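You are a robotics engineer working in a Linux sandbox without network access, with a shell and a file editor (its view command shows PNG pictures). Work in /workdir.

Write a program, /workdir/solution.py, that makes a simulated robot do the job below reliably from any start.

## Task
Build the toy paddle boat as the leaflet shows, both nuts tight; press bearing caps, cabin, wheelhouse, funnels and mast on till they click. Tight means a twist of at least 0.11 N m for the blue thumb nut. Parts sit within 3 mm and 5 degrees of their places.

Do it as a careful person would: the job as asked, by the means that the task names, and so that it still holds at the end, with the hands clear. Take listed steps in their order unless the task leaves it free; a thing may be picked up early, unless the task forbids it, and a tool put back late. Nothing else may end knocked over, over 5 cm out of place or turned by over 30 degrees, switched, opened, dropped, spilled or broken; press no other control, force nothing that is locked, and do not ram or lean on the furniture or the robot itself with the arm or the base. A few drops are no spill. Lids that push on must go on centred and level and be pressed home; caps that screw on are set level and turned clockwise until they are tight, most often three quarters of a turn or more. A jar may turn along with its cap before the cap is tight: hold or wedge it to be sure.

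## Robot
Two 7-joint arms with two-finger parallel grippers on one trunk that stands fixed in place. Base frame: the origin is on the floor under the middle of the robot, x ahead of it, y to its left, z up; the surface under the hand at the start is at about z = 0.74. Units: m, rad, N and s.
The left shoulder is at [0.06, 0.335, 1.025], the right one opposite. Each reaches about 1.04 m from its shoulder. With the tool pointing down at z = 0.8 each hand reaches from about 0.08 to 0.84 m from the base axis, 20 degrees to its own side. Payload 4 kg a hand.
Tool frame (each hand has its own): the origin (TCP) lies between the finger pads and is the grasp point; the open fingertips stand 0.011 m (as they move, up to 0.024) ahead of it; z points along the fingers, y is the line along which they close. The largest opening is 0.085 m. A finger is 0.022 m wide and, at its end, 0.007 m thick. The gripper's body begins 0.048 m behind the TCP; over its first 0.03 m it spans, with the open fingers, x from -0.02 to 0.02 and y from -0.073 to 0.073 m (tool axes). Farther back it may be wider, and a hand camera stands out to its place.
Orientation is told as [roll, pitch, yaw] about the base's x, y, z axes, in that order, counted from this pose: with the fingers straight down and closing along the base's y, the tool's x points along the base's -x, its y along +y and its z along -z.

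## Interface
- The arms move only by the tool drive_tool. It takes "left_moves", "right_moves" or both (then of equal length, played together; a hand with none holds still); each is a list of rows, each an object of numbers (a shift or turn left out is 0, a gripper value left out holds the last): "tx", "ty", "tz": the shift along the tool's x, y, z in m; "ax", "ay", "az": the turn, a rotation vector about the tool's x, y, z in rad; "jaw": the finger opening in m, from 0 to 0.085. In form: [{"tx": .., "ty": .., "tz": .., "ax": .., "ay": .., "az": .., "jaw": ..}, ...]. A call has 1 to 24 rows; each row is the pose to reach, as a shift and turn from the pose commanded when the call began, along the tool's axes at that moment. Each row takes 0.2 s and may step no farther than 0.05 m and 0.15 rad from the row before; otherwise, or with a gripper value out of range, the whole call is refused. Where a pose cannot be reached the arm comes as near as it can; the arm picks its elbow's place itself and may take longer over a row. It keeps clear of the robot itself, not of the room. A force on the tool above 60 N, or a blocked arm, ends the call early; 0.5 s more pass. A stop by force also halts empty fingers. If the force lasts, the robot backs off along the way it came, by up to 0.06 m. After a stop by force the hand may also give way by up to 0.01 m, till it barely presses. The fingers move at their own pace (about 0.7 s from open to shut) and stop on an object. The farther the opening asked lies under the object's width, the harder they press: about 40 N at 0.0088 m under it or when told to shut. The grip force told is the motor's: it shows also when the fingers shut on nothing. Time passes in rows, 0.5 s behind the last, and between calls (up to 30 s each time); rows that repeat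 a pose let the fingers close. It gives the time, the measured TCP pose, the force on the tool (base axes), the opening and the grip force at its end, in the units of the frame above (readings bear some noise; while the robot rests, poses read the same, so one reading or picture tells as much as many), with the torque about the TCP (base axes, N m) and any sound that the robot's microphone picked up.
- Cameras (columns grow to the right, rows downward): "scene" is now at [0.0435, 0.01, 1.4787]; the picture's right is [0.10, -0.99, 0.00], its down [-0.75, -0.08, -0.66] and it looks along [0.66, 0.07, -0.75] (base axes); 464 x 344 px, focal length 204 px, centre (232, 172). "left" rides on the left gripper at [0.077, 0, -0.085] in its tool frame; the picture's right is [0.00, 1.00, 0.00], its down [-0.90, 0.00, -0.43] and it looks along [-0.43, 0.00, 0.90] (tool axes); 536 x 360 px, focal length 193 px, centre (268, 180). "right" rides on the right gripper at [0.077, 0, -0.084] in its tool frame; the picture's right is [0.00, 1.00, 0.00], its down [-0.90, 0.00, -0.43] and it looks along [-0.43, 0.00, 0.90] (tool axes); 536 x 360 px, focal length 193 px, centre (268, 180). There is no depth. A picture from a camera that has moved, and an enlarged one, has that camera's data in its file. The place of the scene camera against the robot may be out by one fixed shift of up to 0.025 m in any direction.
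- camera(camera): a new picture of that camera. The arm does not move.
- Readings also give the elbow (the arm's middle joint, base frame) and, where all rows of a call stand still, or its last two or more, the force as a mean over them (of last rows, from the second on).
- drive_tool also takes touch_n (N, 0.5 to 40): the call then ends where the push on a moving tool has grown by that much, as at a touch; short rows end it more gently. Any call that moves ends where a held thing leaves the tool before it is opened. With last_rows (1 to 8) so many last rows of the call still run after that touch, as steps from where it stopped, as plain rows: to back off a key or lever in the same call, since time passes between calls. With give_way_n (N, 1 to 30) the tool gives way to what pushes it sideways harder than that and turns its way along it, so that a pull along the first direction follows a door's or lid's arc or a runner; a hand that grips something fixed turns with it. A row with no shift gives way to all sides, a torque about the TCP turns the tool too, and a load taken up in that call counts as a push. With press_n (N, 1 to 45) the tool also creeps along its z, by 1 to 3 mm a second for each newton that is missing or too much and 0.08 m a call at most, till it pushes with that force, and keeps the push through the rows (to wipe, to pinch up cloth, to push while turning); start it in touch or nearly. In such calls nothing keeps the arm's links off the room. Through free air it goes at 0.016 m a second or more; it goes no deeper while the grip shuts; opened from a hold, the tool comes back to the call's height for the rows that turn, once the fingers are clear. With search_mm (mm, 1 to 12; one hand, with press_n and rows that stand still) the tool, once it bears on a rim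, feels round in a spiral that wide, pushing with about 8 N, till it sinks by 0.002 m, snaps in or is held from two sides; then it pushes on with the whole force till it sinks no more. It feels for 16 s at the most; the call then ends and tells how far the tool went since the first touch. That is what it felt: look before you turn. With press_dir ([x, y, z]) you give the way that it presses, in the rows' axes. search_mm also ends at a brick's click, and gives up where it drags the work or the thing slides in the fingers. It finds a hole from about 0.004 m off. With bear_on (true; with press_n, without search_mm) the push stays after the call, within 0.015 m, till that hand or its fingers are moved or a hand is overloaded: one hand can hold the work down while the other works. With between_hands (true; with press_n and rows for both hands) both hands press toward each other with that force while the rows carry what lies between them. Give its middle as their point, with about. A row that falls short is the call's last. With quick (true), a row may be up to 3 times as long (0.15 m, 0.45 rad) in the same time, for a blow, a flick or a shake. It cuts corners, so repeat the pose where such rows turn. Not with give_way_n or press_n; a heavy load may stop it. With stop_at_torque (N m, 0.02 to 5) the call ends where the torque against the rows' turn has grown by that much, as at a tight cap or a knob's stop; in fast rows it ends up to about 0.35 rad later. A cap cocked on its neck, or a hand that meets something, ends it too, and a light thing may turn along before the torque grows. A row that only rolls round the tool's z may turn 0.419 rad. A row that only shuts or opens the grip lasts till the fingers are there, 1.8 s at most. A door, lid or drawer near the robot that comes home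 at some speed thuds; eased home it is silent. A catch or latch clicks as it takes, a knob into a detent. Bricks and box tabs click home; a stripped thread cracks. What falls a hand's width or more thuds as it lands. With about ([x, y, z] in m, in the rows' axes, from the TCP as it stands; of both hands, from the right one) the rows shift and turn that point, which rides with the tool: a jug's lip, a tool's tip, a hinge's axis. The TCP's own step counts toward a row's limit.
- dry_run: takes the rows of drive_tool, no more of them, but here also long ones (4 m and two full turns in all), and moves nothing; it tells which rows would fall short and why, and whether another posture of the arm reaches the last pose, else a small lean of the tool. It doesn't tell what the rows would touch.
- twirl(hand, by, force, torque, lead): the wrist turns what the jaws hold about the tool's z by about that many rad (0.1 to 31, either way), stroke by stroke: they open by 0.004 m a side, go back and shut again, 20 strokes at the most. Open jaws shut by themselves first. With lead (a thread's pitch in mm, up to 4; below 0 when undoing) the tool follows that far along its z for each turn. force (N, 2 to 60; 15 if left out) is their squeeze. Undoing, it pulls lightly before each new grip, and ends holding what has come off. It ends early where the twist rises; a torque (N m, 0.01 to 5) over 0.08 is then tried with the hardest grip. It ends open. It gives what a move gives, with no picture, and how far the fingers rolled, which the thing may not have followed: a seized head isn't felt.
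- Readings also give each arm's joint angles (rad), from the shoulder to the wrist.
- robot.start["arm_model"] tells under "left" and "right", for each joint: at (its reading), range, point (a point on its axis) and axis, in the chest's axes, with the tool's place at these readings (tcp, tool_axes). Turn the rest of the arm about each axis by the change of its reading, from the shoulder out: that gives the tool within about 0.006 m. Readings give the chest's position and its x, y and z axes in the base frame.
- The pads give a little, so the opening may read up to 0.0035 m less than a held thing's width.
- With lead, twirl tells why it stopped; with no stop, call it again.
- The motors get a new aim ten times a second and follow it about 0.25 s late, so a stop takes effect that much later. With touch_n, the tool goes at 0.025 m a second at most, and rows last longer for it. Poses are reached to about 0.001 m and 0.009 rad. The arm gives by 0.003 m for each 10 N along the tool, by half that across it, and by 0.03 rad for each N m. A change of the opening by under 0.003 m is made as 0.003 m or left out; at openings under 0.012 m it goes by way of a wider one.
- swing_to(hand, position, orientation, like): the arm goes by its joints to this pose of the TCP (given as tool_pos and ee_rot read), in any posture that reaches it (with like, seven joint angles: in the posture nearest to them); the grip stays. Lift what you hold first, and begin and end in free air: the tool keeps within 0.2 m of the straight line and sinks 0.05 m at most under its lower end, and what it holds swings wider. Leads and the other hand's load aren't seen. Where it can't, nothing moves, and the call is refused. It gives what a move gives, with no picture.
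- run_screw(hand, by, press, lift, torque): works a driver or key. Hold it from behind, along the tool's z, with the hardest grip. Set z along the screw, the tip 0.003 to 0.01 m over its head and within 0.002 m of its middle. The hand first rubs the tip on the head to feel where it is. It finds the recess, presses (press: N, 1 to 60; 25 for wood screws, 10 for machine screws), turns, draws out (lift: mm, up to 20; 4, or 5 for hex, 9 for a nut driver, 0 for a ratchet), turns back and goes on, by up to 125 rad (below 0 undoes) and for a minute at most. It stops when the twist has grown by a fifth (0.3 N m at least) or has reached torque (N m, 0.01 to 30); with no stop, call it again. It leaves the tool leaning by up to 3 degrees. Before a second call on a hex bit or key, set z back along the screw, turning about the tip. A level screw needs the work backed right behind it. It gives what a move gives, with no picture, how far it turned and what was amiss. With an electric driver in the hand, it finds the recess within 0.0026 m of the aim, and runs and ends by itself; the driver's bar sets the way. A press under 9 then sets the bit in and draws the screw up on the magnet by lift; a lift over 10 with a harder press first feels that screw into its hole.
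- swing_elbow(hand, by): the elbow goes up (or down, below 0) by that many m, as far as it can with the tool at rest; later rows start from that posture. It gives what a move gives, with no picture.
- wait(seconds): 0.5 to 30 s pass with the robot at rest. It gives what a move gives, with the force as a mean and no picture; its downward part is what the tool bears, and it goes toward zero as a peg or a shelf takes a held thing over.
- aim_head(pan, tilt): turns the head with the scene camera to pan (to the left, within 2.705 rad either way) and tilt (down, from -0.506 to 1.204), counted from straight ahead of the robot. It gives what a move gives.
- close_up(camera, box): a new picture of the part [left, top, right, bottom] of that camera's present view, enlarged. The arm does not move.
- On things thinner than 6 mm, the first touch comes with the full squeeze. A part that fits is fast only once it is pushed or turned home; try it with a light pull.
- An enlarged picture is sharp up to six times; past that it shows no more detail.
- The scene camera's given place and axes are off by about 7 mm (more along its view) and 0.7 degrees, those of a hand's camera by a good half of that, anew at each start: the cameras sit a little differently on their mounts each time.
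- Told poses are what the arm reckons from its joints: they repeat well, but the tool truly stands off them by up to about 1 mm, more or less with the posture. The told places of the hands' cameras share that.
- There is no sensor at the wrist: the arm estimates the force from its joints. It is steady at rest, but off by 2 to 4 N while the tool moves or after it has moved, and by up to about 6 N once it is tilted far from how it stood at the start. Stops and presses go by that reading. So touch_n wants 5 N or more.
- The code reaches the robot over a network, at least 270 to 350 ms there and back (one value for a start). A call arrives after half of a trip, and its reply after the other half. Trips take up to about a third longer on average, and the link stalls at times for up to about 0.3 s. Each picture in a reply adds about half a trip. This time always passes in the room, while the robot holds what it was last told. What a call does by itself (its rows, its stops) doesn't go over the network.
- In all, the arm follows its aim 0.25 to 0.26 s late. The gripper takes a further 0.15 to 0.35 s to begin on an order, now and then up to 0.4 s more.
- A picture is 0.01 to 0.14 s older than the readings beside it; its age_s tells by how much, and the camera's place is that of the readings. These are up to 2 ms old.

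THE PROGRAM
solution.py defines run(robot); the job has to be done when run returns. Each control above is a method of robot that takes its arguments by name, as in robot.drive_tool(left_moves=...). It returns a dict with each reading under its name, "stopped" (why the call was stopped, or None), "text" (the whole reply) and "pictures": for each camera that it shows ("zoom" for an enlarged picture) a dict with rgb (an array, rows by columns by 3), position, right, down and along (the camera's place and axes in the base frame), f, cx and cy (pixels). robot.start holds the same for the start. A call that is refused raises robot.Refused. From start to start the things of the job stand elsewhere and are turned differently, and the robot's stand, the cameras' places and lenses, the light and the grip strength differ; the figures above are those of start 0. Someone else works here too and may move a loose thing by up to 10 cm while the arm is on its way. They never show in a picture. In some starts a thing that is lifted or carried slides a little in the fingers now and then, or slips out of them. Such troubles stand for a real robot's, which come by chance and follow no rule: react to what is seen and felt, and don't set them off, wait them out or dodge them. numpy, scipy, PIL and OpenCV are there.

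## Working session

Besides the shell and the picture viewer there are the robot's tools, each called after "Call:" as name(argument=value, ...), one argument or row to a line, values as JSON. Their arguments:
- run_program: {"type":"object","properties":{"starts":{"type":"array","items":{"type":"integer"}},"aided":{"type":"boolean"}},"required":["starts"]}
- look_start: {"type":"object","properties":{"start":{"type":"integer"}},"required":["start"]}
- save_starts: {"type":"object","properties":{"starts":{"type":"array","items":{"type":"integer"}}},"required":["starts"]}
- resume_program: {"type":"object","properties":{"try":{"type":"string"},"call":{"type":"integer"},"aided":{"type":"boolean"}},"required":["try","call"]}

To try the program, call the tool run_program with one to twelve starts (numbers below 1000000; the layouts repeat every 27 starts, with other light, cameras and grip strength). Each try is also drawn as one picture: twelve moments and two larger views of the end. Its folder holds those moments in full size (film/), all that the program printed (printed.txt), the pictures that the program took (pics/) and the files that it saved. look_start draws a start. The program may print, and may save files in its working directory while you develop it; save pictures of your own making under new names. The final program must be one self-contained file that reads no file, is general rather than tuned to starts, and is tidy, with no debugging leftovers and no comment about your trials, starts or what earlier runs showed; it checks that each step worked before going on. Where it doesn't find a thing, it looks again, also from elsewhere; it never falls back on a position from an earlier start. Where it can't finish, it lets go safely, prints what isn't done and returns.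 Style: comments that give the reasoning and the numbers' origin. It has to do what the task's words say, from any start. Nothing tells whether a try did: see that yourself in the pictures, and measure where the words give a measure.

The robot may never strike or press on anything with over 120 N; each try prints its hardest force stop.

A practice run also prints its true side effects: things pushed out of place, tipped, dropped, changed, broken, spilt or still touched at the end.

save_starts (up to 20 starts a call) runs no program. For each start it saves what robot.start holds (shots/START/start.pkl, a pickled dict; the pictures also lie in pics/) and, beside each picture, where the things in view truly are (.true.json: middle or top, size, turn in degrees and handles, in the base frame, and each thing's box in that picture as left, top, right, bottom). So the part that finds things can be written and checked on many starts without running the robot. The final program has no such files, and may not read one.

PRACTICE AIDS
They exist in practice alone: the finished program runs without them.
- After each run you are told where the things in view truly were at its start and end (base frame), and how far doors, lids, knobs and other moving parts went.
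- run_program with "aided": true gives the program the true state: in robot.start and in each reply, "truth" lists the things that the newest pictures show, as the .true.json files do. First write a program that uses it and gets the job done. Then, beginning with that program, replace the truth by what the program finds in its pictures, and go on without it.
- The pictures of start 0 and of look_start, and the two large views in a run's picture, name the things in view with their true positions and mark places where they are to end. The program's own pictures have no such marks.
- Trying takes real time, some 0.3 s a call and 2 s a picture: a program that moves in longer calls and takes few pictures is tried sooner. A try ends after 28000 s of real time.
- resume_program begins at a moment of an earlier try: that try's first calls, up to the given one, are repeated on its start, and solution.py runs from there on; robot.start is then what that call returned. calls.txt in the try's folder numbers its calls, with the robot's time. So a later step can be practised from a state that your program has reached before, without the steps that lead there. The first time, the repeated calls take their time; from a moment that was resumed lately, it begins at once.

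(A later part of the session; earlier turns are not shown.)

```bash
cd /workdir && cat src/50_hand.py src/60_plan.py
```

```text
# ---------------------------------------------------------------- hands

class Trouble(Exception):
    """A step did not work out."""


def tool_pose(at, yaw, tilt=0.0):
    """A tool pointing down with its camera towards yaw; tilt swings the fingers that way too."""
    return flat(*at, yaw) @ pose(turn=(0, -tilt, 0)) @ pose(turn=(np.pi, 0, 0))


class Hand:
    """One arm with its gripper and camera. Every move starts from the measured pose."""
    LEAN = 0.15

    def __init__(self, robot, side):
        self.robot, self.side = robot, side
        self.sign = 1 if side == "left" else -1
        model = robot.start["arm_model"][side]
        joints = np.array(model["point"]) * 1000 + np.array(robot.start["chest position"]) * 1000
        self.shoulder = joints[1]
        self.span = norm(joints[3] - joints[1]) + norm(joints[5] - joints[3])
        self.wrist_back = 1000 * norm(np.subtract(model["point"][5], model["tcp"]))
        self.roll_sign = np.sign(np.dot(model["axis"][6], np.array(model["tool_axes"])[:, 2]))
        self.sound = ""             # all that was heard during this hand's moves
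        self.read(robot.start)
        told = robot.start["pictures"][side]
        camera = pose(np.array(told["position"]) * 1000)
        camera[:3, :3] = Rotation.from_matrix(np.array([told[k] for k in ("right", "down", "along")]).T).as_matrix()
        self.mount = inv(self.T) @ camera
        self.lens = {k: told[k] for k in ("f", "cx", "cy")}
        self.frame = np.array(told["rgb"].shape[1::-1])
        self.table_tint = None      # the table's colour as this camera sees it
        self.load = None            # the part in the fingers
        self.home = None            # where it was taken from

    def read(self, reply):
        side = self.side
        self.T = pose(np.array(reply[side + "_tool_pos"]) * 1000)
        self.T[:3, :3] = Rotation.from_euler("xyz", reply[side + "_ee_rot"]).as_matrix() @ np.diag([-1, 1, -1])
        self.aim = self.T
        self.width = reply[side + "_width"] * 1000
        self.squeeze = reply[side + "_grasp_force"]
        self.joints = np.array(reply[side + "_joint angles"])
        self.stopped = reply["stopped"]
        self.sound += str(reply.get("heard", ""))

    @property
    def at(self):
        return self.T[:3, 3]

    @property
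    def clicked(self):
        return "snap" in self.sound or "click" in self.sound

    def spare_reach(self, T):
        """How much farther the arm could stretch with the tool at T."""
        return self.span - norm(T[:3, 3] - self.wrist_back * T[:3, 2] - self.shoulder)

    def outward(self, T):
        """The heading from the shoulder to T: with the camera that way the last joint is mid-range."""
        return np.arctan2(*(T[:3, 3] - self.shoulder)[1::-1])

    def drive(self, poses, jaw=None, **options):
        """One drive_tool call through these poses."""
        rows = []
        for T in poses:
            step = inv(self.aim) @ T
            values = np.r_[step[:3, 3] / 1000, turn_of(step)]
            rows.append(dict(zip(("tx", "ty", "tz", "ax", "ay", "az"), values.tolist())))
            if jaw is not None:
                rows[-1]["jaw"] = float(np.clip(jaw, 0, 85)) / 1000
        self.read(self.robot.drive_tool(**{self.side + "_moves": rows}, **options))
        # Rows count from the commanded pose, which isn't told. The tool lands within some 0.4 mm
        # of it, so after a plain move the last row tells more about it than the reading does.
        miss = inv(poses[-1]) @ self.T
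        if not self.stopped and "press_n" not in options and norm(miss[:3, 3]) < 1.8 and norm(turn_of(miss)) < 0.012:
            self.aim = poses[-1] @ pose(0.4 * miss[:3, 3], 0.4 * turn_of(miss))

    def line(self, T, step):
        """Poses along the straight way to T, step (mm) and at most 0.14 rad apart.

        The wrist rolls whichever way round keeps its last joint off the stop.
        """
        way = inv(self.aim) @ T
        quat = Rotation.from_matrix(way[:3, :3]).as_quat()
        roll = wrap(2 * np.arctan2(quat[2], quat[3]))
        lean = turn_of(way @ pose(turn=(0, 0, -roll)))
        if abs(self.joints[6] + self.roll_sign * roll) > np.pi and abs(roll) > 0.5:
            roll -= 2 * np.pi * np.sign(roll)
        count = int(np.ceil(max(norm(way[:3, 3]) / step, np.hypot(roll, norm(lean)) / 0.14, 1)))
        return [self.aim @ pose(way[:3, 3] * s, lean * s) @ pose(turn=(0, 0, roll * s))
                for s in np.arange(1, count + 1) / count]

    def move(self, T, jaw=None, step=40.0, **options):
        """Go straight to T; raises Trouble if the tool does not get there."""
        for _ in range(8):
            poses = self.line(T, step)
            self.drive(poses[:20] + [T] * (len(poses) <= 20), jaw, **options)
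            if self.stopped:
                raise Trouble(f"the {self.side} hand was stopped: {self.stopped}")
            if norm(self.at - T[:3, 3]) < 2.5 and norm(turn_of(inv(self.T) @ T)) < 0.02:
                return
        raise Trouble(f"the {self.side} hand can't reach {np.round(T[:3, 3])}")

    def creep(self, T, force, step=1.5):
        """Ease straight to T; True if the tool touched something before it got there."""
        poses = self.line(T, step)
        while poses:
            self.drive(poses[:22] + [T] * (len(poses) <= 22), touch_n=force)
            if self.stopped:
                return True
            poses = poses[22:]
        return False

    def set_jaw(self, width):
        aim = self.aim
        self.drive([aim] * 3, width)
        self.aim = aim

    def press(self, force, rows=6, **options):
        """Push down with this force.

        An outstretched arm that is pushed straight down slides outwards, so the push leans in.
        """
        way = unit(-UP - self.LEAN * unit((self.at - self.shoulder) * (1, 1, 0)))
        self.drive([self.aim] * rows, press_n=force, press_dir=(way @ self.aim[:3, :3]).tolist(), **options)

    def look(self, points=None, most=6.0):
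        """A picture; with points, the largest close-up that holds them all."""
        if points is None:
            data = self.robot.camera(camera=self.side)["pictures"][self.side]
        else:
            q = apply(inv(self.T @ self.mount), points)
            pixels = q[:, :2] / np.maximum(q[:, 2:], 1.0) * self.lens["f"] + [self.lens["cx"], self.lens["cy"]]
            low, high = np.clip(pixels.min(0), 0, self.frame), np.clip(pixels.max(0), 0, self.frame)
            size = self.frame * np.clip(((high - low + 8) / self.frame).max(), 1 / most, 0.98)
            corner = np.clip((low + high - size) / 2, 0, self.frame - size)
            box = np.rint(np.r_[corner, corner + size]).astype(int).tolist()
            data = self.robot.close_up(camera=self.side, box=box)["pictures"]["zoom"]
        return Picture(data, self.T @ self.mount, self.T, self.width, self.table_tint)

    def calibrate(self):
        """Find where the camera really sits by looking at the hand's own finger pads.

        The told mount is several millimetres off; the pads, wide open and nearly shut, give it
        to about 0.1 mm at the fingertips, which is where it matters.
        """
        pads = pads_shape(self.width)
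        wide = self.look(apply(self.T, pads.edges[:, :3]), most=2.0)
        coarse = hunt(pads, [self.T], grid((14, 1.4), (14, 1.4), (14, 1.4)), wide, [], 1.4)
        guess = Guess(self.T, [6, 6, 6, 0.012, 0.012, 0.012])
        step = align([(pads, wide, [])], guess, coarse, capture=1.5)[0]
        self.mount = inv(guess.moved(step)) @ self.T @ self.mount
        pictures = []
        for width, sides in ((85, (-1, 1)), (25, (0,))):
            self.set_jaw(width)
            points = pads_shape(self.width).edges[:, :3]
            for side in sides:
                picture = self.look(apply(self.T, points[points[:, 1] * side >= 0]))
                picture.camera, picture.eye = self.mount, self.mount[:3, 3]     # work in the tool frame
                pictures.append(picture)
        guess = Guess(np.eye(4), [2, 2, 2, 0.012, 0.012, 0.012])
        # The narrow opening may be a step or two of its 0.4 mm reading off what the picture shows.
        fits = [align([(pads_shape(p.width + slack * (p.width < 50)), p, []) for p in pictures], guess, guess.T, 0.8)
                for slack in (0, -0.4, 0.4, -0.8, 0.8)]
        step, _, support = next((fit for fit in fits if fit[2] > 0.85), max(fits, key=lambda fit: fit[2]))
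        self.mount = inv(guess.moved(step)) @ self.mount
        return support


# ---------------------------------------------------------------- choosing a grip

# width: between the pads; turns: headings of the tool against the part (0 and pi close across
# it); point: the point of the part that is held; low: how far over the part's underside the
# fingertips end; ahead: offsets of the pads towards the camera
Grip = namedtuple("Grip", "width turns point low ahead", defaults=[(0.0,)])
ROUND, ACROSS, ALONG = tuple(np.arange(24) * np.pi / 12), (0.0, np.pi), (np.pi / 2, -np.pi / 2)
GRIPS = {
    "hull": [Grip(2.9, ACROSS, (-45, y, 31), 24) for y in (-46.5, 46.5)],       # by a side wall
    "weight": [Grip(24.0, ROUND, (0, 0, 15), 9)],                               # over the 6 mm pocket
    "float": [Grip(35.7, ACROSS, (0, 0, 20), 12), Grip(41.8, ALONG, (0, 0, 21), 15)],
    "wheel": [Grip(48.4, ACROSS, (0, 0, 47), 41)],                              # over the arms' pegs
    "cap": [Grip(29.8, ALONG, (0, 0, 7), 2.5, (-4.5, 4.5))],                    # off-centre, to miss the wheel
    "deck": [Grip(61.9, ALONG, (BLOCK_X, 0, 9), 4.8), Grip(45.9, ACROSS, (BLOCK_X + 8, 0, 9), 4.8)],
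    "nut": [Grip(21.6, ROUND, (0, 0, 9), 4)],
    "purple sailor": [Grip(17.4, ROUND, (0, 0, 8), 3)],
    "green sailor": [Grip(17.4, ROUND, (0, 0, 8), 3)],
    "ring": [Grip(34.0, ROUND, (0, 0, 5), 1.7)],
    "cabin": [Grip(51.9, ACROSS, (0, 0, 22), 12), Grip(67.9, ALONG, (0, 0, 27), 21)],
    "wheelhouse": [Grip(37.9, ACROSS, (0, 0, 26), 17), Grip(31.9, ALONG, (1, 0, 26), 17)],      # by its roof
    "funnel": [Grip(20.8, ROUND, (0, 0, 34), 27)],                              # by its band
    "mast": [Grip(18.2, ROUND, (0, 0, 5), 1.7)],
}
DECKED_HULL_GRIPS = [Grip(45.9, ACROSS, (BLOCK_X, 0, RIM + 9), RIM + 4.8)]      # by the deck's block
TILTS = (0.0, 0.15, 0.3, 0.45, 0.6)
Plan = namedtuple("Plan", "cost hand thing grip opening take put")      # take, put: the tool against the part


def grip_pose(grip, turn, tilt=0.0, ahead=0.0):
    """The tool's pose in the part's frame."""
    # The pad's lowest point is on its 4.8 mm corner, 6.2 mm off its middle line.
    tips = 4.8 + (grip.point[2] - grip.low - 4.8 - 6.2 * abs(np.sin(tilt))) / np.cos(tilt)
    T = tool_pose(np.add(grip.point, (ahead * np.cos(turn), ahead * np.sin(turn), 0)), turn, tilt)
    return T @ pose((0, 0, tips - tip_ahead(grip.width)))


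def clearance(T, width, points, most=10.0):
    """The gap between the hand at T and the nearest of these points."""
    q = apply(inv(T), points)
    boxes = gripper_boxes(width)
    q = q[((q > boxes[:, 0].min(0) - most) & (q < boxes[:, 1].max(0) + most)).all(1)].astype(np.float32)
    for low, high in boxes.astype(np.float32):
        most = norm(np.maximum(np.maximum(low - q, q - high), 0)).min(initial=most)
    return most


def hand_points(T, width):
    """Points all through the hand at T, for the other hand to keep clear of."""
    share = grid((1, 0.5), (1, 0.5), (1, 0.5)) / 2 + 0.5
    return apply(T, np.vstack([low + share * (high - low) for low, high in gripper_boxes(width)]))


def strain(hand, T):
    """How awkward a pose is for an arm; infinite if it is out of its range."""
    spare = min(hand.spare_reach(T), hand.spare_reach(shifted(T, (0, 0, 70))))
    roll = abs(wrap(yaw_of(T) - hand.outward(T)))
    if spare < 8 or roll > 2.4:
        return np.inf
    return max(0, 60 - spare) / 12 + roll ** 2 / 2


def stance_cost(hand, T, width, points, leaflet):
    """What speaks against coming straight down to T with the jaws this far open."""
    cost = strain(hand, T)
    if np.isfinite(cost):
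        tips = apply(T, [(x, 0, tip_ahead(width) - 1.5) for x in (-9, 9)])[:, 2].min() - 1.5
        points = points[points[:, 2] > tips - 1.0]
        gap = min(clearance(shifted(T, (0, 0, up)), width, points) for up in (0, 20))
        gap = min([gap] + [clearance(shifted(T, (0, 0, up)), width, leaflet, 20) - 8 for up in (0, 70)])
        cost += np.inf if gap < 1.0 else 12 / gap
    return cost


def plan_move(hands, thing, goal, table, grips=None):
    """The easiest way for one hand to take a thing and set it at the goal pose, or None."""
    others = table.points(but=thing)
    ends = [(T, others[norm(others[:, :2] - T[:2, 3]) < 170]) for T in (thing.T, goal)]
    leaflet, period = table.leaflet.points, KINDS[thing.kind].period
    best = None
    for tilt, hand, (choice, grip) in product(TILTS, hands, enumerate(grips or GRIPS[thing.kind])):
        for ahead, (room, penalty) in product(grip.ahead, ((12, 0), (6, 3))):
            base = 6 * tilt + penalty + 0.5 * choice
            if best and base >= best.cost:
                continue
            holds = [grip_pose(grip, turn, tilt, ahead) for turn in grip.turns]
            take, put = (np.array([stance_cost(hand, T @ hold, grip.width + extra, points, leaflet) for hold in holds])
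                         for (T, points), extra in zip(ends, (room, 5)))
            costs = base + take[:, None] + put
            if period > np.pi:      # only a part that looks the same when turned may be put down turned
                costs[~np.eye(len(holds), dtype=bool)] = np.inf
            i, j = np.unravel_index(costs.argmin(), costs.shape)
            if costs[i, j] < (best.cost if best else np.inf):
                best = Plan(costs[i, j], hand, thing, grip, grip.width + room, holds[i], holds[j])
    return best


def plan_relay(hands, thing, goal, table):
    """A plan and a free place on the table from where one hand can finish, or None."""
    radius = norm(thing.shape.cloud[:, :2]).max()
    others = cKDTree(np.vstack([table.points(but=thing), table.leaflet.points])[:, :2])
    places = grid((100, 20), (360, 20)) + (WORK_AREA[0, 0] + 135 + radius, 0, TABLE_Z)
    places = places[others.query(places[:, :2])[0] > radius + 30]
    places = places[np.argsort(norm(places - (WORK_AREA[0, 0], 0, TABLE_Z)))]
    rest = copy(table)
    rest.things = [t for t in table.things if t is not thing]
    for place, turn in product(places[:60:12], (0, 0.8, -0.8, 1.6, -1.6) if KINDS[thing.kind].period else (0,)):
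        T = flat(*place, yaw_of(thing.T) + turn)
        plan = plan_move(hands, Thing(thing.kind, thing.shape, T), goal, rest) and plan_move(hands, thing, T, table)
        if plan:
            return plan, T
    return None


def stud_reach(hands, T):
    """The reach that the left and the right arm have to spare straight over the stud on their side."""
    studs = sorted(apply(T, [(x, 0, 70) for x in STUDS]), key=lambda p: -p[1])
    return np.array([hand.spare_reach(pose(stud, (np.pi, 0, 0))) for hand, stud in zip(hands, studs)])


def plan_berth(hands, boat, table):
    """Where to slide the boat, along a free way, so that its studs are in easy reach."""
    others = np.vstack([table.points(but=boat)[::7], table.leaflet.points])
    others = others[(norm(others[:, :2] - boat.at[:2]) < 380) & (others[:, 2] < TABLE_Z + 80)]
    low, high = boat.shape.cloud[:, :2].min(0), boat.shape.cloud[:, :2].max(0)

    def gap(T):
        q = apply(inv(T), others)[:, :2]
        return norm(np.maximum(np.maximum(low - q, q - high), 0)).min(initial=40)

    def cost(step):
        short = np.maximum(60 - stud_reach(hands, slid(step)), 0)
        return (short ** 2).sum() / 40 + 0.05 * norm(step[:2]) + 15 * abs(step[2])

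    def slid(step):
        return shifted(boat.T, (step[0], step[1], 0)) @ flat(yaw=step[2])

    least, best = min(15, gap(boat.T) - 1), (np.inf, boat.T)
    for price, step in sorted(((cost(s), s) for s in grid((150, 10), (100, 10), (0.46, 0.15))), key=lambda c: c[0]):
        if price > best[0]:
            break
        gaps = [gap(slid(share * step)) for share in np.linspace(0.2, 1, 5)]
        if min(gaps) > least and apply(slid(step), PLAN @ np.eye(2, 3))[:, 0].min() > WORK_AREA[0, 0] + 40:
            best = min(best, (price + 40 - gaps[-1], slid(step)), key=lambda b: b[0])
    return best[1]
```

```bash
cd /workdir && cat src/70_build.py
```

```text
# ---------------------------------------------------------------- building

# The leaflet's steps: the part, the part it goes on, its place in that one's frame, how far it
# slides over its peg or into its pocket, and how it is fastened.
Step = namedtuple("Step", "kind on place travel fit")
STEPS = [
    Step("weight", "hull", flat(4.6, 22, FLOOR), 6, "set"),
    Step("weight", "hull", flat(4.6, -22, FLOOR), 6, "set"),
    Step("float", "hull", flat(-45.5, 0, FLOOR), 7, "set"),
    Step("wheel", "hull", flat(AXLE_X, 0, 31 - 26.6), 10, "set"),
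    Step("cap", "hull", flat(AXLE_X, ARM_Y, 37.8), 5.5, "click"),
    Step("cap", "hull", flat(AXLE_X, -ARM_Y, 37.8), 5.5, "click"),
    Step("deck", "hull", flat(0, 0, RIM), 16, "set"),
    Step("nut", "deck", flat(STUDS[0], 0, DECK_TOP), 12.5, "screw"),
    Step("nut", "deck", flat(STUDS[1], 0, DECK_TOP), 12.5, "screw"),
    Step("purple sailor", "deck", flat(15.5, 31, DECK_TOP), 8, "set"),
    Step("green sailor", "deck", flat(15.5, -31, DECK_TOP), 8, "set"),
    Step("ring", "deck", flat(72.7, 0, DECK_TOP), 11, "set"),
    Step("cabin", "deck", flat(BLOCK_X, 0, DECK_TOP), 10, "click"),
    Step("wheelhouse", "cabin", flat(17, 0, CABIN_TOP), 8, "click"),
    Step("funnel", "cabin", flat(-21.2, 14.1, CABIN_TOP), 9, "click"),
    Step("funnel", "cabin", flat(-21.2, -14.1, CABIN_TOP), 9, "click"),
    Step("mast", "wheelhouse", flat(-3, 0, 27), 8, "click"),
]
REST = {"set": 0.0, "click": 1.5, "screw": 6.0}     # how far over its place a part lies till it is fastened
TIGHT = 0.2     # N m: the 0.11 asked for, and a margin for the wrist's estimate


class Builder:
    def __init__(self, robot):
        self.robot = robot
        self.hands = [Hand(robot, "left"), Hand(robot, "right")]
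        self.table = None
        self.fitted = [("hull", np.eye(4))]     # kind and place in the boat's frame

    def other(self, hand):
        return self.hands[hand.sign > 0]

    # ------------------------------------------------------------ looking round

    def get_ready(self):
        """Calibrate both cameras and find the leaflet, the hull and the deck."""
        views = []
        for hand in self.hands:
            hand.move(tool_pose((700, 260 * hand.sign, 1030), 0, 0.55), jaw=85)
            if hand.calibrate() < 0.7:
                raise Trouble(f"the {hand.side} camera doesn't show its fingers")
            hand.set_jaw(85)
            views.append(hand.look())
        self.table = Table(find_leaflet(views))
        for hand, view in zip(self.hands, views):
            self.table.update(view, ("hull", "deck"))
            hand.table_tint = view.table_tint
            self.park(hand)

    def missing(self, kinds):
        return [kind for kind in kinds if len(self.table.of_kind(kind)) < self.table.left[kind]]

    def survey(self, kinds=KINDS):
        """Look the table over, strip by strip, till these kinds have all been found."""
        if not self.missing(kinds): return  # dev
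        left, right = self.hands
        for hand, y, strips in ((left, 330, (370,)), (left, 120, (130,)), (right, -90, (-280, -60)),
                                (right, -330, (-280, -60)), (left, 400, (130, 480)), (left, 100, (370,))):
            if not self.missing(kinds):
                break
            self.use(hand)
            self.travel(hand, tool_pose((600, y, 1110), 0, 0.28), jaw=85)
            self.table.update(hand.look(), self.missing(("hull", "deck")))
            for strip, x in product(strips, (625, 835)):
                self.table.update(hand.look([(x - 125, strip - 190, TABLE_Z), (x + 125, strip + 190, TABLE_Z)]))
        note("survey", self.missing(KINDS), " ".join("%s:%.2f(%d,%d)" % (t.kind[:6], t.score, *t.at[:2]) for t in self.table.things))

    def find(self, kind):
        self.survey(["hull", kind])
        if not self.table.of_kind(kind):
            raise Trouble(f"the {kind} is not to be seen")
        return self.table.of_kind(kind)

    @property
    def boat(self):
        if self.missing(["hull"]):
            raise Trouble("the hull is not to be seen")
        return self.table.of_kind("hull")[0]

    def place_of(self, step):
        """Where a step's part belongs, in the boat's frame."""
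        return next(T for kind, T in self.fitted if kind == step.on) @ step.place

    def hiders(self, hand, picture):
        """Both hands and the held part, as things that block a picture."""
        other = self.other(hand)
        more = Shape().add(gripper_shape(other.width), other.T)
        if hand.load:
            more.add(hand.load.shape, hand.T @ hand.load.T, solids_only=True)
        return [picture.hand, more]

    def locate_boat(self, hand):
        """Measure the boat's pose afresh; it shifts a little with every push."""
        boat = self.boat
        picture = hand.look(boat.points)
        blockers = self.hiders(hand, picture)
        starts = (boat.T, settle(boat.shape, 2 * np.pi, boat.T, picture, blockers, 8))
        seen = max((refine(boat.shape, Guess(T, (2, 2, 0.3, 0.002, 0.002, 0.02)), picture, blockers) for T in starts),
                   key=lambda guess: guess.support)
        note("boat", seen.support, seen.at, yaw_of(seen.T), seen.at - boat.at, turn_of(seen.T)[:2] * 1000)
        trace(picture, boat.shape, seen.T, blockers)
        if seen.support < 0.55:
            raise Trouble("the boat is not where it was")
        boat.T = flat(*seen.at[:2], TABLE_Z, yaw_of(seen.T))

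    def locate_fitted(self, hand, picture, kind, place, spread):
        """Fit one of the boat's parts in a picture, starting from its place on the boat."""
        rest = Shape()
        for other, T in self.fitted:
            if other != kind or norm(T[:3, 3] - place[:3, 3]) > 10:
                rest.add(SHAPES[other], self.boat.T @ T, solids_only=True)
        blockers = self.hiders(hand, picture) + [rest]
        guess = Guess(self.boat.T @ place, spread[:5] + (spread[5] if KINDS[kind].period else 1e-4,))
        start = hunt(SHAPES[kind], [guess.T], grid(*((2 * s, 0.7) for s in spread[:3])), picture, blockers, 0.7)
        seen = refine(SHAPES[kind], guess, picture, blockers, start)
        note("fitted", kind, seen.support, seen.at - guess.at, turn_of(seen.T @ inv(guess.T)) * 1000)
        trace(picture, SHAPES[kind], seen.T, blockers)
        return seen

    # ------------------------------------------------------------ moving

    def park(self, hand):
        if hand.at[1] * hand.sign < 420 or hand.at[0] > 540:
            self.travel(hand, tool_pose((520, 430 * hand.sign, 1010), 0, 0.1))

    def use(self, hand):
        """Get the other hand out of this one's way."""
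        self.park(self.other(hand))

    def travel(self, hand, T, jaw=None):
        """Go up, over whatever stands on the way, and down to T."""
        start, points = hand.T, self.table.points()
        way = T[:2, 3] - start[:2, 3]
        along = np.clip((points[:, :2] - start[:2, 3]) @ way / max(way @ way, 1), 0, 1)
        passed = points[norm(points[:, :2] - start[:2, 3] - np.outer(along, way)) < 125]
        hang = 27.0     # of the fingertips below the TCP
        if hand.load:
            hang = max(hang, *(P[2, 3] - apply(P, hand.load.points)[:, 2].min() for P in (start, T)))
        level = passed[:, 2].max(initial=TABLE_Z) + hang + 14
        if start[2, 3] < level - 3:
            hand.move(shifted(start, (0, 0, level - start[2, 3])))
        over = shifted(T, (0, 0, max(0, level - T[2, 3])))
        leaflet = self.table.leaflet.points
        if min(clearance(P, 85, leaflet, 20) for P in hand.line(over, 30)) < 8:
            for P in (hand.T, over):
                hand.move(shifted(P, (min(0, 640 - P[0, 3]), 0, 0)))
        hand.move(over, jaw)
        if over[2, 3] > T[2, 3] + 1:
            hand.move(T)

    def over_boat(self, hand, T):
        """T, raised till the hand and its load clear the boat wherever that stands."""
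        lowest = apply(T, hand.load.points)[:, 2].min() if hand.load else T[2, 3] - 27
        return shifted(T, (0, 0, max(30, self.boat.points[:, 2].max() + 14 - lowest)))

    def hold_boat(self, hand, spots, busy):
        """Bear down on one of these spots of the boat, well clear of the other hand's poses."""
        points, leaflet = self.table.points(), self.table.leaflet.points
        busy = np.vstack([hand_points(T, 45) for T in busy])

        def cost(T):
            gap = min(clearance(shifted(T, (0, 0, up)), 0, busy, 60) for up in (0, 40, 80))
            return stance_cost(hand, T, 0, points, leaflet) + 4 * norm(T[:2, 2]) + 200 / gap if gap > 12 else np.inf

        T = min((self.boat.T @ grip_pose(Grip(0, None, (x, y, z + 5), z + 3), turn, tilt)
                 for (x, y, z), turn, tilt in product(spots, ROUND, TILTS[::2])), key=cost)
        note("hold", hand.side, cost(T), apply(inv(self.boat.T), T[:3, 3]), "yaw", yaw_of(T), "tilt", norm(T[:2, 2]))
        if not np.isfinite(cost(T)):
            raise Trouble(f"the {hand.side} hand finds no room to hold the boat")
        self.travel(hand, shifted(T, (0, 0, 60)), jaw=0)
        hand.move(shifted(T, (0, 0, 4)))
        if not hand.creep(shifted(T, (0, 0, -9)), 5) or hand.at[2] > T[2, 3] + 1:
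            raise Trouble("the holding hand did not land on the boat")
        hand.press(20, bear_on=True)

    def unhold(self, hand):
        hand.move(shifted(hand.T, (0, 0, 70)))
        self.park(hand)

    # ------------------------------------------------------------ taking a part

    def inspect(self, hand, thing):
        """Look round a thing from close by; False if it or a neighbour has been moved."""
        before = [t for t in self.table.things if norm(t.at - thing.at) < 110]
        self.table.update(hand.look(thing.at + grid((110, 110), (110, 110))))
        after = [t for t in self.table.things if norm(t.at - thing.at) < 100]
        if thing not in after or any(all(norm(t.at - b.at) > 5 for b in before) for t in after):
            note("changed", thing.kind, thing in after, [(t.kind, round(float(t.score), 2), t.at[:2].round().tolist()) for t in after if t not in before])
            return False
        picture = hand.look(thing.points)
        blockers = self.table.blockers(picture, thing.at, [t for t in self.table.things if t is not thing])
        seen = []
        # Front and back of the cabin and the wheelhouse differ only in white pegs on white roofs.
        for turn in (0, np.pi) if thing.kind in ("cabin", "wheelhouse") else (0,):
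            T = settle(thing.shape, KINDS[thing.kind].period, thing.T @ flat(yaw=turn), picture, blockers, 4)
            _, pixels, normals = picture.edges(thing.shape, T, blockers)
            strength, offsets = picture.profiles(pixels, normals, 3)
            faint = (strength * (np.abs(offsets) < 1.5)).max(1)
            seen.append(((faint / (faint + 2)).mean(), T))
        note("inspect", thing.kind, [(round(float(s), 3), T[:3, 3] - thing.at, round(float(yaw_of(T)), 2)) for s, T in seen])
        heading, thing.T = yaw_of(thing.T), max(seen, key=lambda s: s[0])[1]
        trace(picture, thing.shape, thing.T, blockers)
        return abs(wrap(yaw_of(thing.T) - heading)) < 0.2

    def grasp(self, plan):
        """From over a thing, come down and close the fingers on it."""
        hand, thing, grip = plan.hand, plan.thing, plan.grip
        T = thing.T @ plan.take
        points = self.table.points()
        top = points[norm(points[:, :2] - T[:2, 3]) < grip.width / 2 + 30, 2].max()
        hand.move(shifted(T, (0, 0, max(top + 5 - thing.at[2] - grip.low, 5))), plan.opening)
        if hand.creep(T, 7, step=4):
            raise Trouble(f"the fingers met something on their way down to the {thing.kind}")
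        hand.set_jaw(max(grip.width - 11, 0))
        if not -3 < hand.width - grip.width < 2 or hand.squeeze < 8:
            raise Trouble(f"the fingers did not close on the {thing.kind}")

    def take(self, kind, goal):
        """Pick up a part of this kind so that it can be set at the goal; gives the plan."""
        for _ in range(8):
            things = self.find(kind)
            plans = [plan_move(self.hands, thing, goal(), self.table) for thing in things]
            plan, relay = min(filter(None, plans), key=lambda p: p.cost, default=None), None
            if not plan:
                plan, relay = next(filter(None, (plan_relay(self.hands, t, goal(), self.table) for t in things)),
                                   (None, None))
            if not plan:
                raise Trouble(f"no hand can bring the {kind} to its place")
            hand, thing = plan.hand, plan.thing
            note("plan", kind, hand.side, plan.cost, plan.grip.width, plan.opening, "tilt", norm(plan.take[:2, 2]), "yaw", yaw_of(thing.T @ plan.take), yaw_of(goal() @ plan.put), "relay", relay is not None)
            self.use(hand)
            self.travel(hand, shifted(thing.T @ plan.take, (0, 0, 70)), jaw=max(plan.opening, 60))
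            if not self.inspect(hand, thing):
                continue
            self.grasp(plan)
            self.table.things.remove(thing)
            # The jaws centre the part; the table still tells its height.
            held = inv(hand.T) @ thing.T
            held[1, 3] = inv(plan.take)[1, 3]
            hand.load, hand.home = Thing(kind, thing.shape, held), thing.T
            self.measure_load(hand, hand.look(self.near_load(hand)), (1.0, 0.4, 0.15, 0.004, 0.004, 0.015))
            # From here on the part counts as held the way it is to be put down.
            turn = plan.take @ inv(plan.put)
            hand.load.T, hand.home = hand.load.T @ turn, hand.home @ turn
            if relay is None:
                return plan
            self.set_down(hand, relay)
        raise Trouble(f"the {kind} doesn't stay where it was seen")

    def near_load(self, hand, room=7):
        points = apply(hand.T, hand.load.points)
        return np.vstack([points + room, points - room])

    def measure_load(self, hand, picture, spread):
        """Fit the held part's pose; the spread is along the heading, the jaws and the vertical."""
        load = hand.load
        axes = flat(yaw=yaw_of(hand.T))[:3, :3]
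        spin = spread[5] if KINDS[load.kind].period else 1e-4
        T = hand.T @ load.T
        seen = refine(load.shape, Guess(T, spread[:5] + (spin,), axes), picture)
        note("load", load.kind, seen.support, (seen.at - T[:3, 3]) @ axes, turn_of(seen.T @ inv(T)) @ axes * 1000, np.sqrt(np.diag(seen.cov))[:3])
        if seen.support < 0.55:     # it may have slid along the pads or swivelled between them
            pads = hand.T @ pose((0, 0, tip_ahead(hand.width) - 6))
            poses = [pads @ pose(turn=(0, turn, 0)) @ inv(pads) @ T for turn in np.arange(-6, 7) * 0.05]
            start = hunt(load.shape, poses, grid((8, 0.8), (0, 1), (8, 0.8)) @ axes.T, picture, step=0.8)
            seen = refine(load.shape, Guess(start, (2, 0.3, 2, 0.004, 0.05, spin), axes), picture)
            note("slid", load.kind, seen.support, (seen.at - T[:3, 3]) @ axes, turn_of(seen.T @ inv(T)) @ axes * 1000, np.sqrt(np.diag(seen.cov))[:3])
        trace(picture, load.shape, seen.T, None)
        if seen.support < 0.45:
            raise Trouble(f"the {load.kind} is not in the fingers as it should be")
        load.T = inv(hand.T) @ seen.T

    def let_go(self, hand):
        hand.set_jaw(hand.width + 5)
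        hand.load = None
        hand.move(shifted(hand.T, (0, 0, 45)))

    def set_down(self, hand, T):
        """Put the held part on the table at T."""
        load = hand.load
        down = T @ inv(load.T)
        self.travel(hand, shifted(down, (0, 0, 12)))
        hand.creep(shifted(down, (0, 0, -4)), 5)
        self.table.things.append(Thing(load.kind, load.shape, T, Table.SURE))
        self.let_go(hand)

    def shift_boat(self):
        """Slide the boat nearer if an upright hand can hardly reach one of its studs."""
        boat = self.find("hull")[0]
        note("spare", stud_reach(self.hands, boat.T))
        if stud_reach(self.hands, boat.T).min() > 35:
            return
        berth = plan_berth(self.hands, boat, self.table)
        note("berth", berth[:3, 3], yaw_of(berth), stud_reach(self.hands, berth))
        if stud_reach(self.hands, berth).min() < stud_reach(self.hands, boat.T).min() + 10:
            return
        plan = plan_move(self.hands, boat, berth, self.table, None if self.table.left["deck"] else DECKED_HULL_GRIPS)
        if not plan:
            return
        hand = plan.hand
        self.use(hand)
        self.travel(hand, self.over_boat(hand, boat.T @ plan.take), jaw=60)
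        self.locate_boat(hand)
        self.grasp(plan)
        hand.move(berth @ inv(boat.T) @ hand.aim, step=8)
        boat.T = berth
        self.let_go(hand)
        self.locate_boat(hand)

    # ------------------------------------------------------------ fitting a part

    def aim(self, hand, step):
        """From a close look, the tool pose that puts the held part in its place."""
        place = self.place_of(step)
        seat = apply(self.boat.T @ place, grid((24, 24), (24, 24)))
        picture = hand.look(np.vstack([self.near_load(hand), seat]))
        self.measure_load(hand, picture, (0.2, 0.15, 0.6, 0.004, 0.004, 0.004))
        base = self.locate_fitted(hand, picture, step.on, place @ inv(step.place), (0.7, 0.7, 0.15, 0.001, 0.001, 0.005))
        return base.T @ step.place @ inv(hand.load.T)

    def lower(self, hand, step, seated):
        """Ease the part over its peg or into its pocket; True once it has gone down all the way."""
        hand.sound = ""
        hand.move(shifted(seated, (0, 0, step.travel + 14)))
        hand.move(shifted(seated, (0, 0, step.travel + 3)))
        note("off", hand.at - seated[:3, 3], turn_of(hand.T @ inv(seated)) * 1000)
        touched = hand.creep(shifted(seated, (0, 0, -7)), 5)
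        note("depth", step.kind, touched, hand.at - seated[:3, 3])
        # Heights are good to 2 mm; a part that lands on a peg or a rim stays 4 mm higher or more.
        limit = seated[2, 3] + REST[step.fit] + min(2.7, (step.travel - REST[step.fit]) / 2)
        # A firmer push slides it off a chamfer. Only on a rim is it worth feeling round, for that
        # drags the light boat along.
        for options in ({}, {"search_mm": 3}):
            if touched and hand.at[2] > limit:
                hand.press(10, **options)
                note("search", step.kind, options, hand.at - seated[:3, 3])
        return touched and hand.at[2] <= limit

    def press_home(self, hand, step, seated):
        """Press harder and harder; True once the part clicks, False if it skids off instead."""
        start = hand.at
        for force in (14, 22, 30, 38, 45):
            if hand.clicked or norm((hand.at - start)[:2]) > 2.5 or hand.at[2] < seated[2, 3] - 4:
                break
            hand.press(force)
            note("press", step.kind, force, hand.at - seated[:3, 3], hand.clicked)
        hand.press(4)
        return hand.clicked

    def fit(self, step):
        """Bring a part, put it in its place, and press it home if it is one that clicks."""
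        place = self.place_of(step)
        hand = self.take(step.kind, lambda: self.boat.T @ place).hand
        holder = None

        def view(height, back=0):
            T = shifted(self.boat.T @ place @ inv(hand.load.T), (0, 0, height))
            return shifted(T, -back * unit(T[:3, 0] * (1, 1, 0)))

        # The part hides its place unless it is held back; the deck does so even from close by.
        back = 90 if step.kind == "deck" else 0
        self.travel(hand, self.over_boat(hand, view(0, back or 45)))
        self.locate_boat(hand)
        hand.move(self.over_boat(hand, view(0, back)))
        if step.kind == "cap":      # the stern's arms overhang, so a push on them would tip the hull
            holder = self.other(hand)
            self.hold_boat(holder, [(68, 0, FLOOR)], [view(0), hand.T])
        for _ in range(3):
            hand.move(view(step.travel + 22, back))
            seated = self.aim(hand, step)
            if self.lower(hand, step, seated) and (step.fit != "click" or self.press_home(hand, step, seated)):
                break
            hand.move(self.over_boat(hand, shifted(hand.T, (0, 0, seated[2, 3] - hand.at[2]))))
            hand.move(self.over_boat(hand, view(0, back)))
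            self.locate_boat(hand)
        else:
            raise Trouble(f"the {step.kind} doesn't go into its place")
        self.boat.T = shifted(self.boat.T, (hand.at - seated[:3, 3]) * (1, 1, 0))     # it went along with the part
        self.let_go(hand)
        if holder:
            self.unhold(holder)
        place = shifted(place, (0, 0, REST["screw"] * (step.fit == "screw")))
        picture = hand.look(apply(self.boat.T @ place, SHAPES[step.kind].cloud * 1.3))
        self.locate_fitted(hand, picture, step.kind, place, (1.5, 1.5, 1.0, 0.02, 0.02, 0.02))
        self.fitted.append((step.kind, self.place_of(step)))
        self.table.left[step.kind] -= 1
        self.boat.shape = self.table.shapes["hull"] = Shape().add(self.boat.shape).add(SHAPES[step.kind], self.place_of(step))

    def tighten(self, step):
        """Run a nut down with the hand on its side of the boat while the other one holds the boat."""
        self.shift_boat()
        place, grip = self.place_of(step), GRIPS["nut"][0]
        side = (self.boat.T @ place)[1, 3] - apply(self.boat.T, (np.mean(STUDS), 0, 0))[1]
        hand = self.hands[int(side < 0)]

        def stance(at):
            # The strokes run clockwise from here, so the camera stays on the side away from the other hand.
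            T = grip_pose(grip, hand.outward(flat(*at)) + 1.05 + 1.3 * hand.sign)
            return shifted(T, at)

        self.use(hand)
        self.travel(hand, self.over_boat(hand, stance((self.boat.T @ place)[:3, 3])), jaw=40)
        self.locate_boat(hand)
        T = stance((self.boat.T @ place)[:3, 3])
        spots = [(-92, -28), (-92, 28)] if place[0, 3] > 0 else [(70, -24), (70, 24), (91, 0)]
        self.hold_boat(self.other(hand), [(x, y, RIM + DECK_TOP) for x, y in spots],
                       [T @ pose((0, 0, -up), (0, 0, roll)) for roll in np.linspace(0, 2.7, 7) for up in (0, 30)])
        height = REST[step.fit]
        for _ in range(10):
            hand.move(shifted(T, (0, 0, 20)), jaw=grip.width + 10)
            picture = hand.look(apply(self.boat.T @ place, grid((22, 22), (22, 22), (20, 20))))
            nut = self.locate_fitted(hand, picture, "nut", shifted(place, (0, 0, height)), (1.5, 1.5, 1.5, 0.004, 0.004, 0))
            height = nut.at[2] - (self.boat.T @ place)[2, 3]
            T = stance(nut.at)
            if hand.creep(T, 7, step=4):
                raise Trouble("the fingers met something on their way down to the nut")
            reply = self.robot.twirl(hand=hand.side, by=15, force=15, torque=TIGHT, lead=1)
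            hand.read(reply)
            note("twirl", height, reply["fingers rolled"], hand.at - T[:3, 3], yaw_of(T), yaw_of(hand.T))
            hand.move(shifted(hand.T, (0, 0, 20)))
            if hand.stopped is None and "rose" in str(reply["stopped"]) and reply["fingers rolled"] < 0.3 and height < 1.2:
                self.unhold(self.other(hand))
                return
            height = max(0, height - reply["fingers rolled"] / (2 * np.pi))
        raise Trouble("the nut does not get tight")

    # ------------------------------------------------------------ the whole job

    def recover(self):
        """Free both hands, putting back what they hold, and forget what was seen."""
        for hand in self.hands:
            hand.set_jaw(None)
            if hand.load and hand.squeeze > 8 and hand.width > 5:
                hand.move(shifted(hand.T, (0, 0, 25)))
                self.set_down(hand, hand.home)
            elif hand.at[2] < 950:
                hand.load = None
                if hand.width > 2:
                    hand.set_jaw(hand.width + 4)
                hand.move(shifted(hand.T, (0, 0, 70)))
        for hand in self.hands:
            self.park(hand)
        self.table.things = []
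        self.survey()

    def persist(self, action, *arguments):
        for attempts_left in reversed(range(4)):
            try:
                return action(*arguments)
            except Trouble as trouble:
                note("TROUBLE", trouble)
                if not attempts_left:
                    raise
                print(f"Trying again: {trouble}.")
                self.recover()
```

```bash
cd /workdir && cat dev/full.py dev/harness.py tools/mk.sh tools/res.sh tools/ed.py tools/shots.py dev/off.py; ls runs | tail -30
```

```text
def go(b,first=0,last=99):
    for k,step in list(enumerate(STEPS))[first:last]:
        note('=== step',k,step.kind)
        b.persist(b.fit,step)
        if step.fit=='screw':
            save(b,'nut set %d'%k);b.persist(b.tighten,step)
        save(b,'step %d'%k)
    for h in b.hands:b.park(h)
def run(robot):
    if STATE:
        b=restore(robot);go(b,len(b.fitted)-1)
    else:
        b=Builder(robot);b.get_ready();b.survey();save(b,'survey');b.persist(b.shift_boat);go(b)


# ======== development harness (not in the final program) ========
import pickle, time, traceback
np.set_printoptions(precision=2, suppress=True, linewidth=220)
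SHOTS = []
def log(*a):
    with open('log.txt', 'a') as f: print(*a, file=f)
class Spy:
    def __init__(s, robot):
        s._r = robot; s.start = robot.start; s.Refused = robot.Refused; s.n = 0; s.truth = robot.start.get('truth'); s.calls=[]
    def __getattr__(s, name):
        def call(**kw):
            r = getattr(s._r, name)(**kw); s.n += 1
            if r.get('truth'): s.truth = r['truth']
            s.calls.append((name,kw,{k:v for k,v in r.items() if k!='pictures'}))
            if name not in ('camera', 'close_up'):
                side = kw.get('hand') or ('right' if 'right_moves' in kw else 'left')
                extra = [l for l in r['text'].split('\n') if not l.startswith(('left_', 'right_', 'chest', 'head', 'time_s', 'left joints', 'right joints'))]
                opts = {k: v for k, v in kw.items() if not k.endswith('_moves') and k not in('hand','press_dir')}
                rows = kw.get(side + '_moves')
                if rows: opts['n'] = len(rows); opts['d'] = [round(rows[-1].get(k, 0) * 1000, 1) for k in ('tx', 'ty', 'tz', 'az')]; opts['jaw'] = rows[-1].get('jaw')
                log('  #%d' % (s.n+BASE), side[0], name[:5], *['%s=%s'%kv for kv in opts.items() if kv[1] is not None], '->', np.array(r[side + '_tool_pos']) * 1000, 'F', r[side + '_contact_force'], 'Tz', r[side + '_torque'][2], 'w', round(r[side + '_width'] * 1000, 1), r[side + '_grasp_force'], (r['stopped'] or '')[:60], [e[:300] for e in extra if not e.startswith('stopped in')] or '')
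            return r
        return call
_look = Hand.look
def look(self, *a, **k):
    p = _look(self, *a, **k)
    SHOTS.append(dict(rgb=p.rgb.astype('u1'), f=p.f, cx=p.centre[0] + .5, cy=p.centre[1] + .5, camera=p.camera, tool=p.tool, width=p.width, hand=self.side, tag='#%d' % (self.robot.n+BASE), truth=self.robot.truth))
    log('  #%d picture %d zoom %.1f' % (self.robot.n+BASE, len(SHOTS) - 1, p.f / 193.4)); p.index = len(SHOTS) - 1
    return p
Hand.look = look
_run = run
def run(robot):
    spy = Spy(robot)
    try: _run(spy)
    except BaseException:
        log(traceback.format_exc()); print(traceback.format_exc()[-400:])
    finally:
        pickle.dump(SHOTS, open('shots.pkl', 'wb')); pickle.dump(spy.calls, open('calls.pkl', 'wb'))
def note(*a): log('*',*[round(float(x),3) if isinstance(x,(float,np.floating)) else x for x in a])
def trace(p,shape,T,blockers):
    SHOTS[p.index].setdefault('marks',[]).append(p.edges(shape,T,blockers)[1].astype('f4'))
def save(b,name):
    "checkpoint for resume_program"
    st=dict(hands=[{k:v for k,v in vars(h).items() if k not in('robot','load')} for h in b.hands],fitted=b.fitted,left=b.table.left,leaflet=b.table.leaflet.T,
        things=[(t.kind,t.T,t.score) for t in b.table.things],loads=[h.load and (h.load.kind,h.load.T) for h in b.hands],extra=getattr(b,'extra',None),
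        more={k:v for k,v in vars(b).items() if k not in('robot','hands','table','fitted','extra')})
    n=b.robot.n+BASE;pickle.dump(st,open('ck_%d.pkl'%n,'wb'));log('== checkpoint',name,'call',n)
def restore(robot):
    import base64
    st=pickle.loads(base64.b64decode(STATE));b=Builder.__new__(Builder);b.robot=robot;b.hands=[]
    for d,l in zip(st['hands'],st['loads']):
        h=Hand.__new__(Hand);vars(h).update(d);h.robot=robot;h.aim=d.get('aim',d['T']);h.load=l and Thing(l[0],SHAPES[l[0]],l[1]);b.hands.append(h)
    b.fitted=st['fitted'];b.table=Table(st['leaflet']);b.table.left=st['left'];b.extra=st['extra'];vars(b).update(st['more'])
    whole=Shape()
    for k,T in b.fitted: whole.add(SHAPES[k],T)
    b.table.shapes['hull']=whole
    b.table.things=[Thing(k,b.table.shapes[k],T,s) for k,T,s in st['things']]
    return b
STATE=None;BASE=0
#!/bin/bash
# mk.sh [experiment.py]: development build of solution.py
cd /workdir; cat src/[0-9]*.py "$@" dev/harness.py > solution.py; python3 -m py_compile solution.py
#!/bin/bash
# res.sh RUN CALL exp.py : development build that resumes from a checkpoint
cd /workdir; cat src/[0-9]*.py $3 dev/harness.py > solution.py
echo "STATE='$(base64 -w0 runs/$1/ck_$2.pkl)';BASE=$2" >> solution.py; python3 -m py_compile solution.py
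def sub(f,a,b):
    f='/workdir/'+f;s=open(f).read(); assert s.count(a)==1,(f,a,s.count(a)); open(f,'w').write(s.replace(a,b))
def between(f,a,b,new):
    "replace from the start of a up to the start of b"
    f='/workdir/'+f;s=open(f).read();assert s.count(a)==1,(a,s.count(a));i=s.index(a);j=s.index(b,i+1) if b else len(s);open(f,'w').write(s[:i]+new+s[j:])
G,P,V,F,H,L,B=['src/'+n for n in ('10_geometry.py','20_parts.py','30_vision.py','40_find.py','50_hand.py','60_plan.py','70_build.py')]
import sys,pickle,numpy as np,cv2
# usage: shots.py run cols scale idx...   (pictures are shown turned by 180 degrees)
S=pickle.load(open(f'/workdir/runs/{sys.argv[1]}/shots.pkl','rb'))
cols=int(sys.argv[2]);sc=float(sys.argv[3])
idx=[]
for a in sys.argv[4:]:
    if ':' in a: i,j=a.split(':');idx+=list(range(int(i),min(int(j),len(S))))
    else: idx.append(int(a))
ims=[]
for i in idx:
    im=np.zeros((360,536,3),np.uint8);x=S[i]['rgb'][:360,:536];im[:x.shape[0],:x.shape[1]]=x
    im=cv2.resize(im,None,fx=sc,fy=sc,interpolation=cv2.INTER_CUBIC if sc>1 else cv2.INTER_AREA)
    for m,c in zip(S[i].get('marks',[]),((0,255,0),(255,0,255),(0,255,255))):
        for q in m: im[min(int((q[1]+.5)*sc),im.shape[0]-1),min(int((q[0]+.5)*sc),im.shape[1]-1)]=c
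    cv2.putText(im,f"{i} {S[i]['tag']}",(4,16),0,0.55,(255,255,0),1);ims.append(im)
while len(ims)%cols: ims.append(ims[0]*0)
cv2.imwrite('/workdir/view/a.png',np.vstack([np.hstack(ims[i:i+cols]) for i in range(0,len(ims),cols)])[:,:,::-1])
print(len(S))
# offline helpers: load the sources and saved pictures
import glob,pickle,json,time,sys
for _f in sorted(glob.glob('/workdir/src/[0-9]*.py')): exec(compile(open(_f).read(),_f,'exec'))
np.set_printoptions(precision=2,suppress=True,linewidth=200)
NAMES={'red boat hull':'hull','steel ballast weight':'weight','orange float block':'float','yellow paddle wheel':'wheel','cream deck':'deck','green sailor':'green sailor','purple sailor':'purple sailor','orange life ring':'ring','black bearing cap':'cap','blue thumb nut':'nut','white cabin':'cabin','blue wheelhouse':'wheelhouse','red funnel':'funnel','yellow mast':'mast'}
def pics(run):
    out=[]
    for s in pickle.load(open(f'/workdir/runs/{run}/shots.pkl','rb')):
        p=Picture(s,s['camera'],s['tool'],s['width']);p.side=s['hand'];p.truth=s['truth'];p.info=s;out.append(p)
    return out
def tpose(t):
    k=NAMES.get(t['name']) or ('mast' if 'mast' in t['name'] else None)
    if k is None: return None,None
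    T=flat(t['centre'][0]*1e3,t['centre'][1]*1e3,740,np.radians(t['yaw']))
    if k=='hull':T=T@flat(27.5,0)
    if k=='wheelhouse':T=T@flat(-1,0)
    return k,T
def truths(run):
    out=[];other={}
    for n,kw,r in pickle.load(open(f'/workdir/runs/{run}/calls.pkl','rb')):
        for t in r.get('truth') or []:
            if 'centre' not in t: continue
            k,T=tpose(t)
            if k is None: other[t['name']]=t;continue
            if not any(k==a and norm(T[:3,3]-b[:3,3])<5 for a,b in out): out.append((k,T))
    return out,other
def draw(p,items,sc=2,col=(0,255,0)):
    im=cv2.resize(np.clip(p.rgb,0,255).astype('u1'),None,fx=sc,fy=sc,interpolation=cv2.INTER_CUBIC)
    for it in items:
        sh,T=it[:2]
        for q in p.edges(SHAPES[sh] if isinstance(sh,str) else sh,T)[1]:
            x,y=((q+.5)*sc).astype(int);im[y,x]=it[2] if len(it)>2 else col
    return im
def show(ims,cols,name='a'):
    h=max(i.shape[0] for i in ims);w=max(i.shape[1] for i in ims)
    ims=[np.pad(i,((0,h-i.shape[0]),(0,w-i.shape[1]),(0,0))) for i in ims]
    while len(ims)%cols: ims.append(ims[0]*0)
    cv2.imwrite(f'/workdir/view/{name}.png',np.vstack([np.hstack(ims[i:i+cols]) for i in range(0,len(ims),cols)])[:,:,::-1])
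SURVEYS=[d.split('/')[-1] for d in sorted(glob.glob('/workdir/runs/01[12]_*'))]
012_start9
013_start2
014_start2
015_start2
016_start2
017_start2
018_start2
019_start0
019_start16
019_start2
019_start4
019_start5
019_start7
020_start2
021_start16
021_start2
021_start4
021_start7
022_start27
022_start28
022_start30
022_start32
022_start33
022_start35
022_start36
022_start37
022_start38
022_start39
022_start40
022_start44
```

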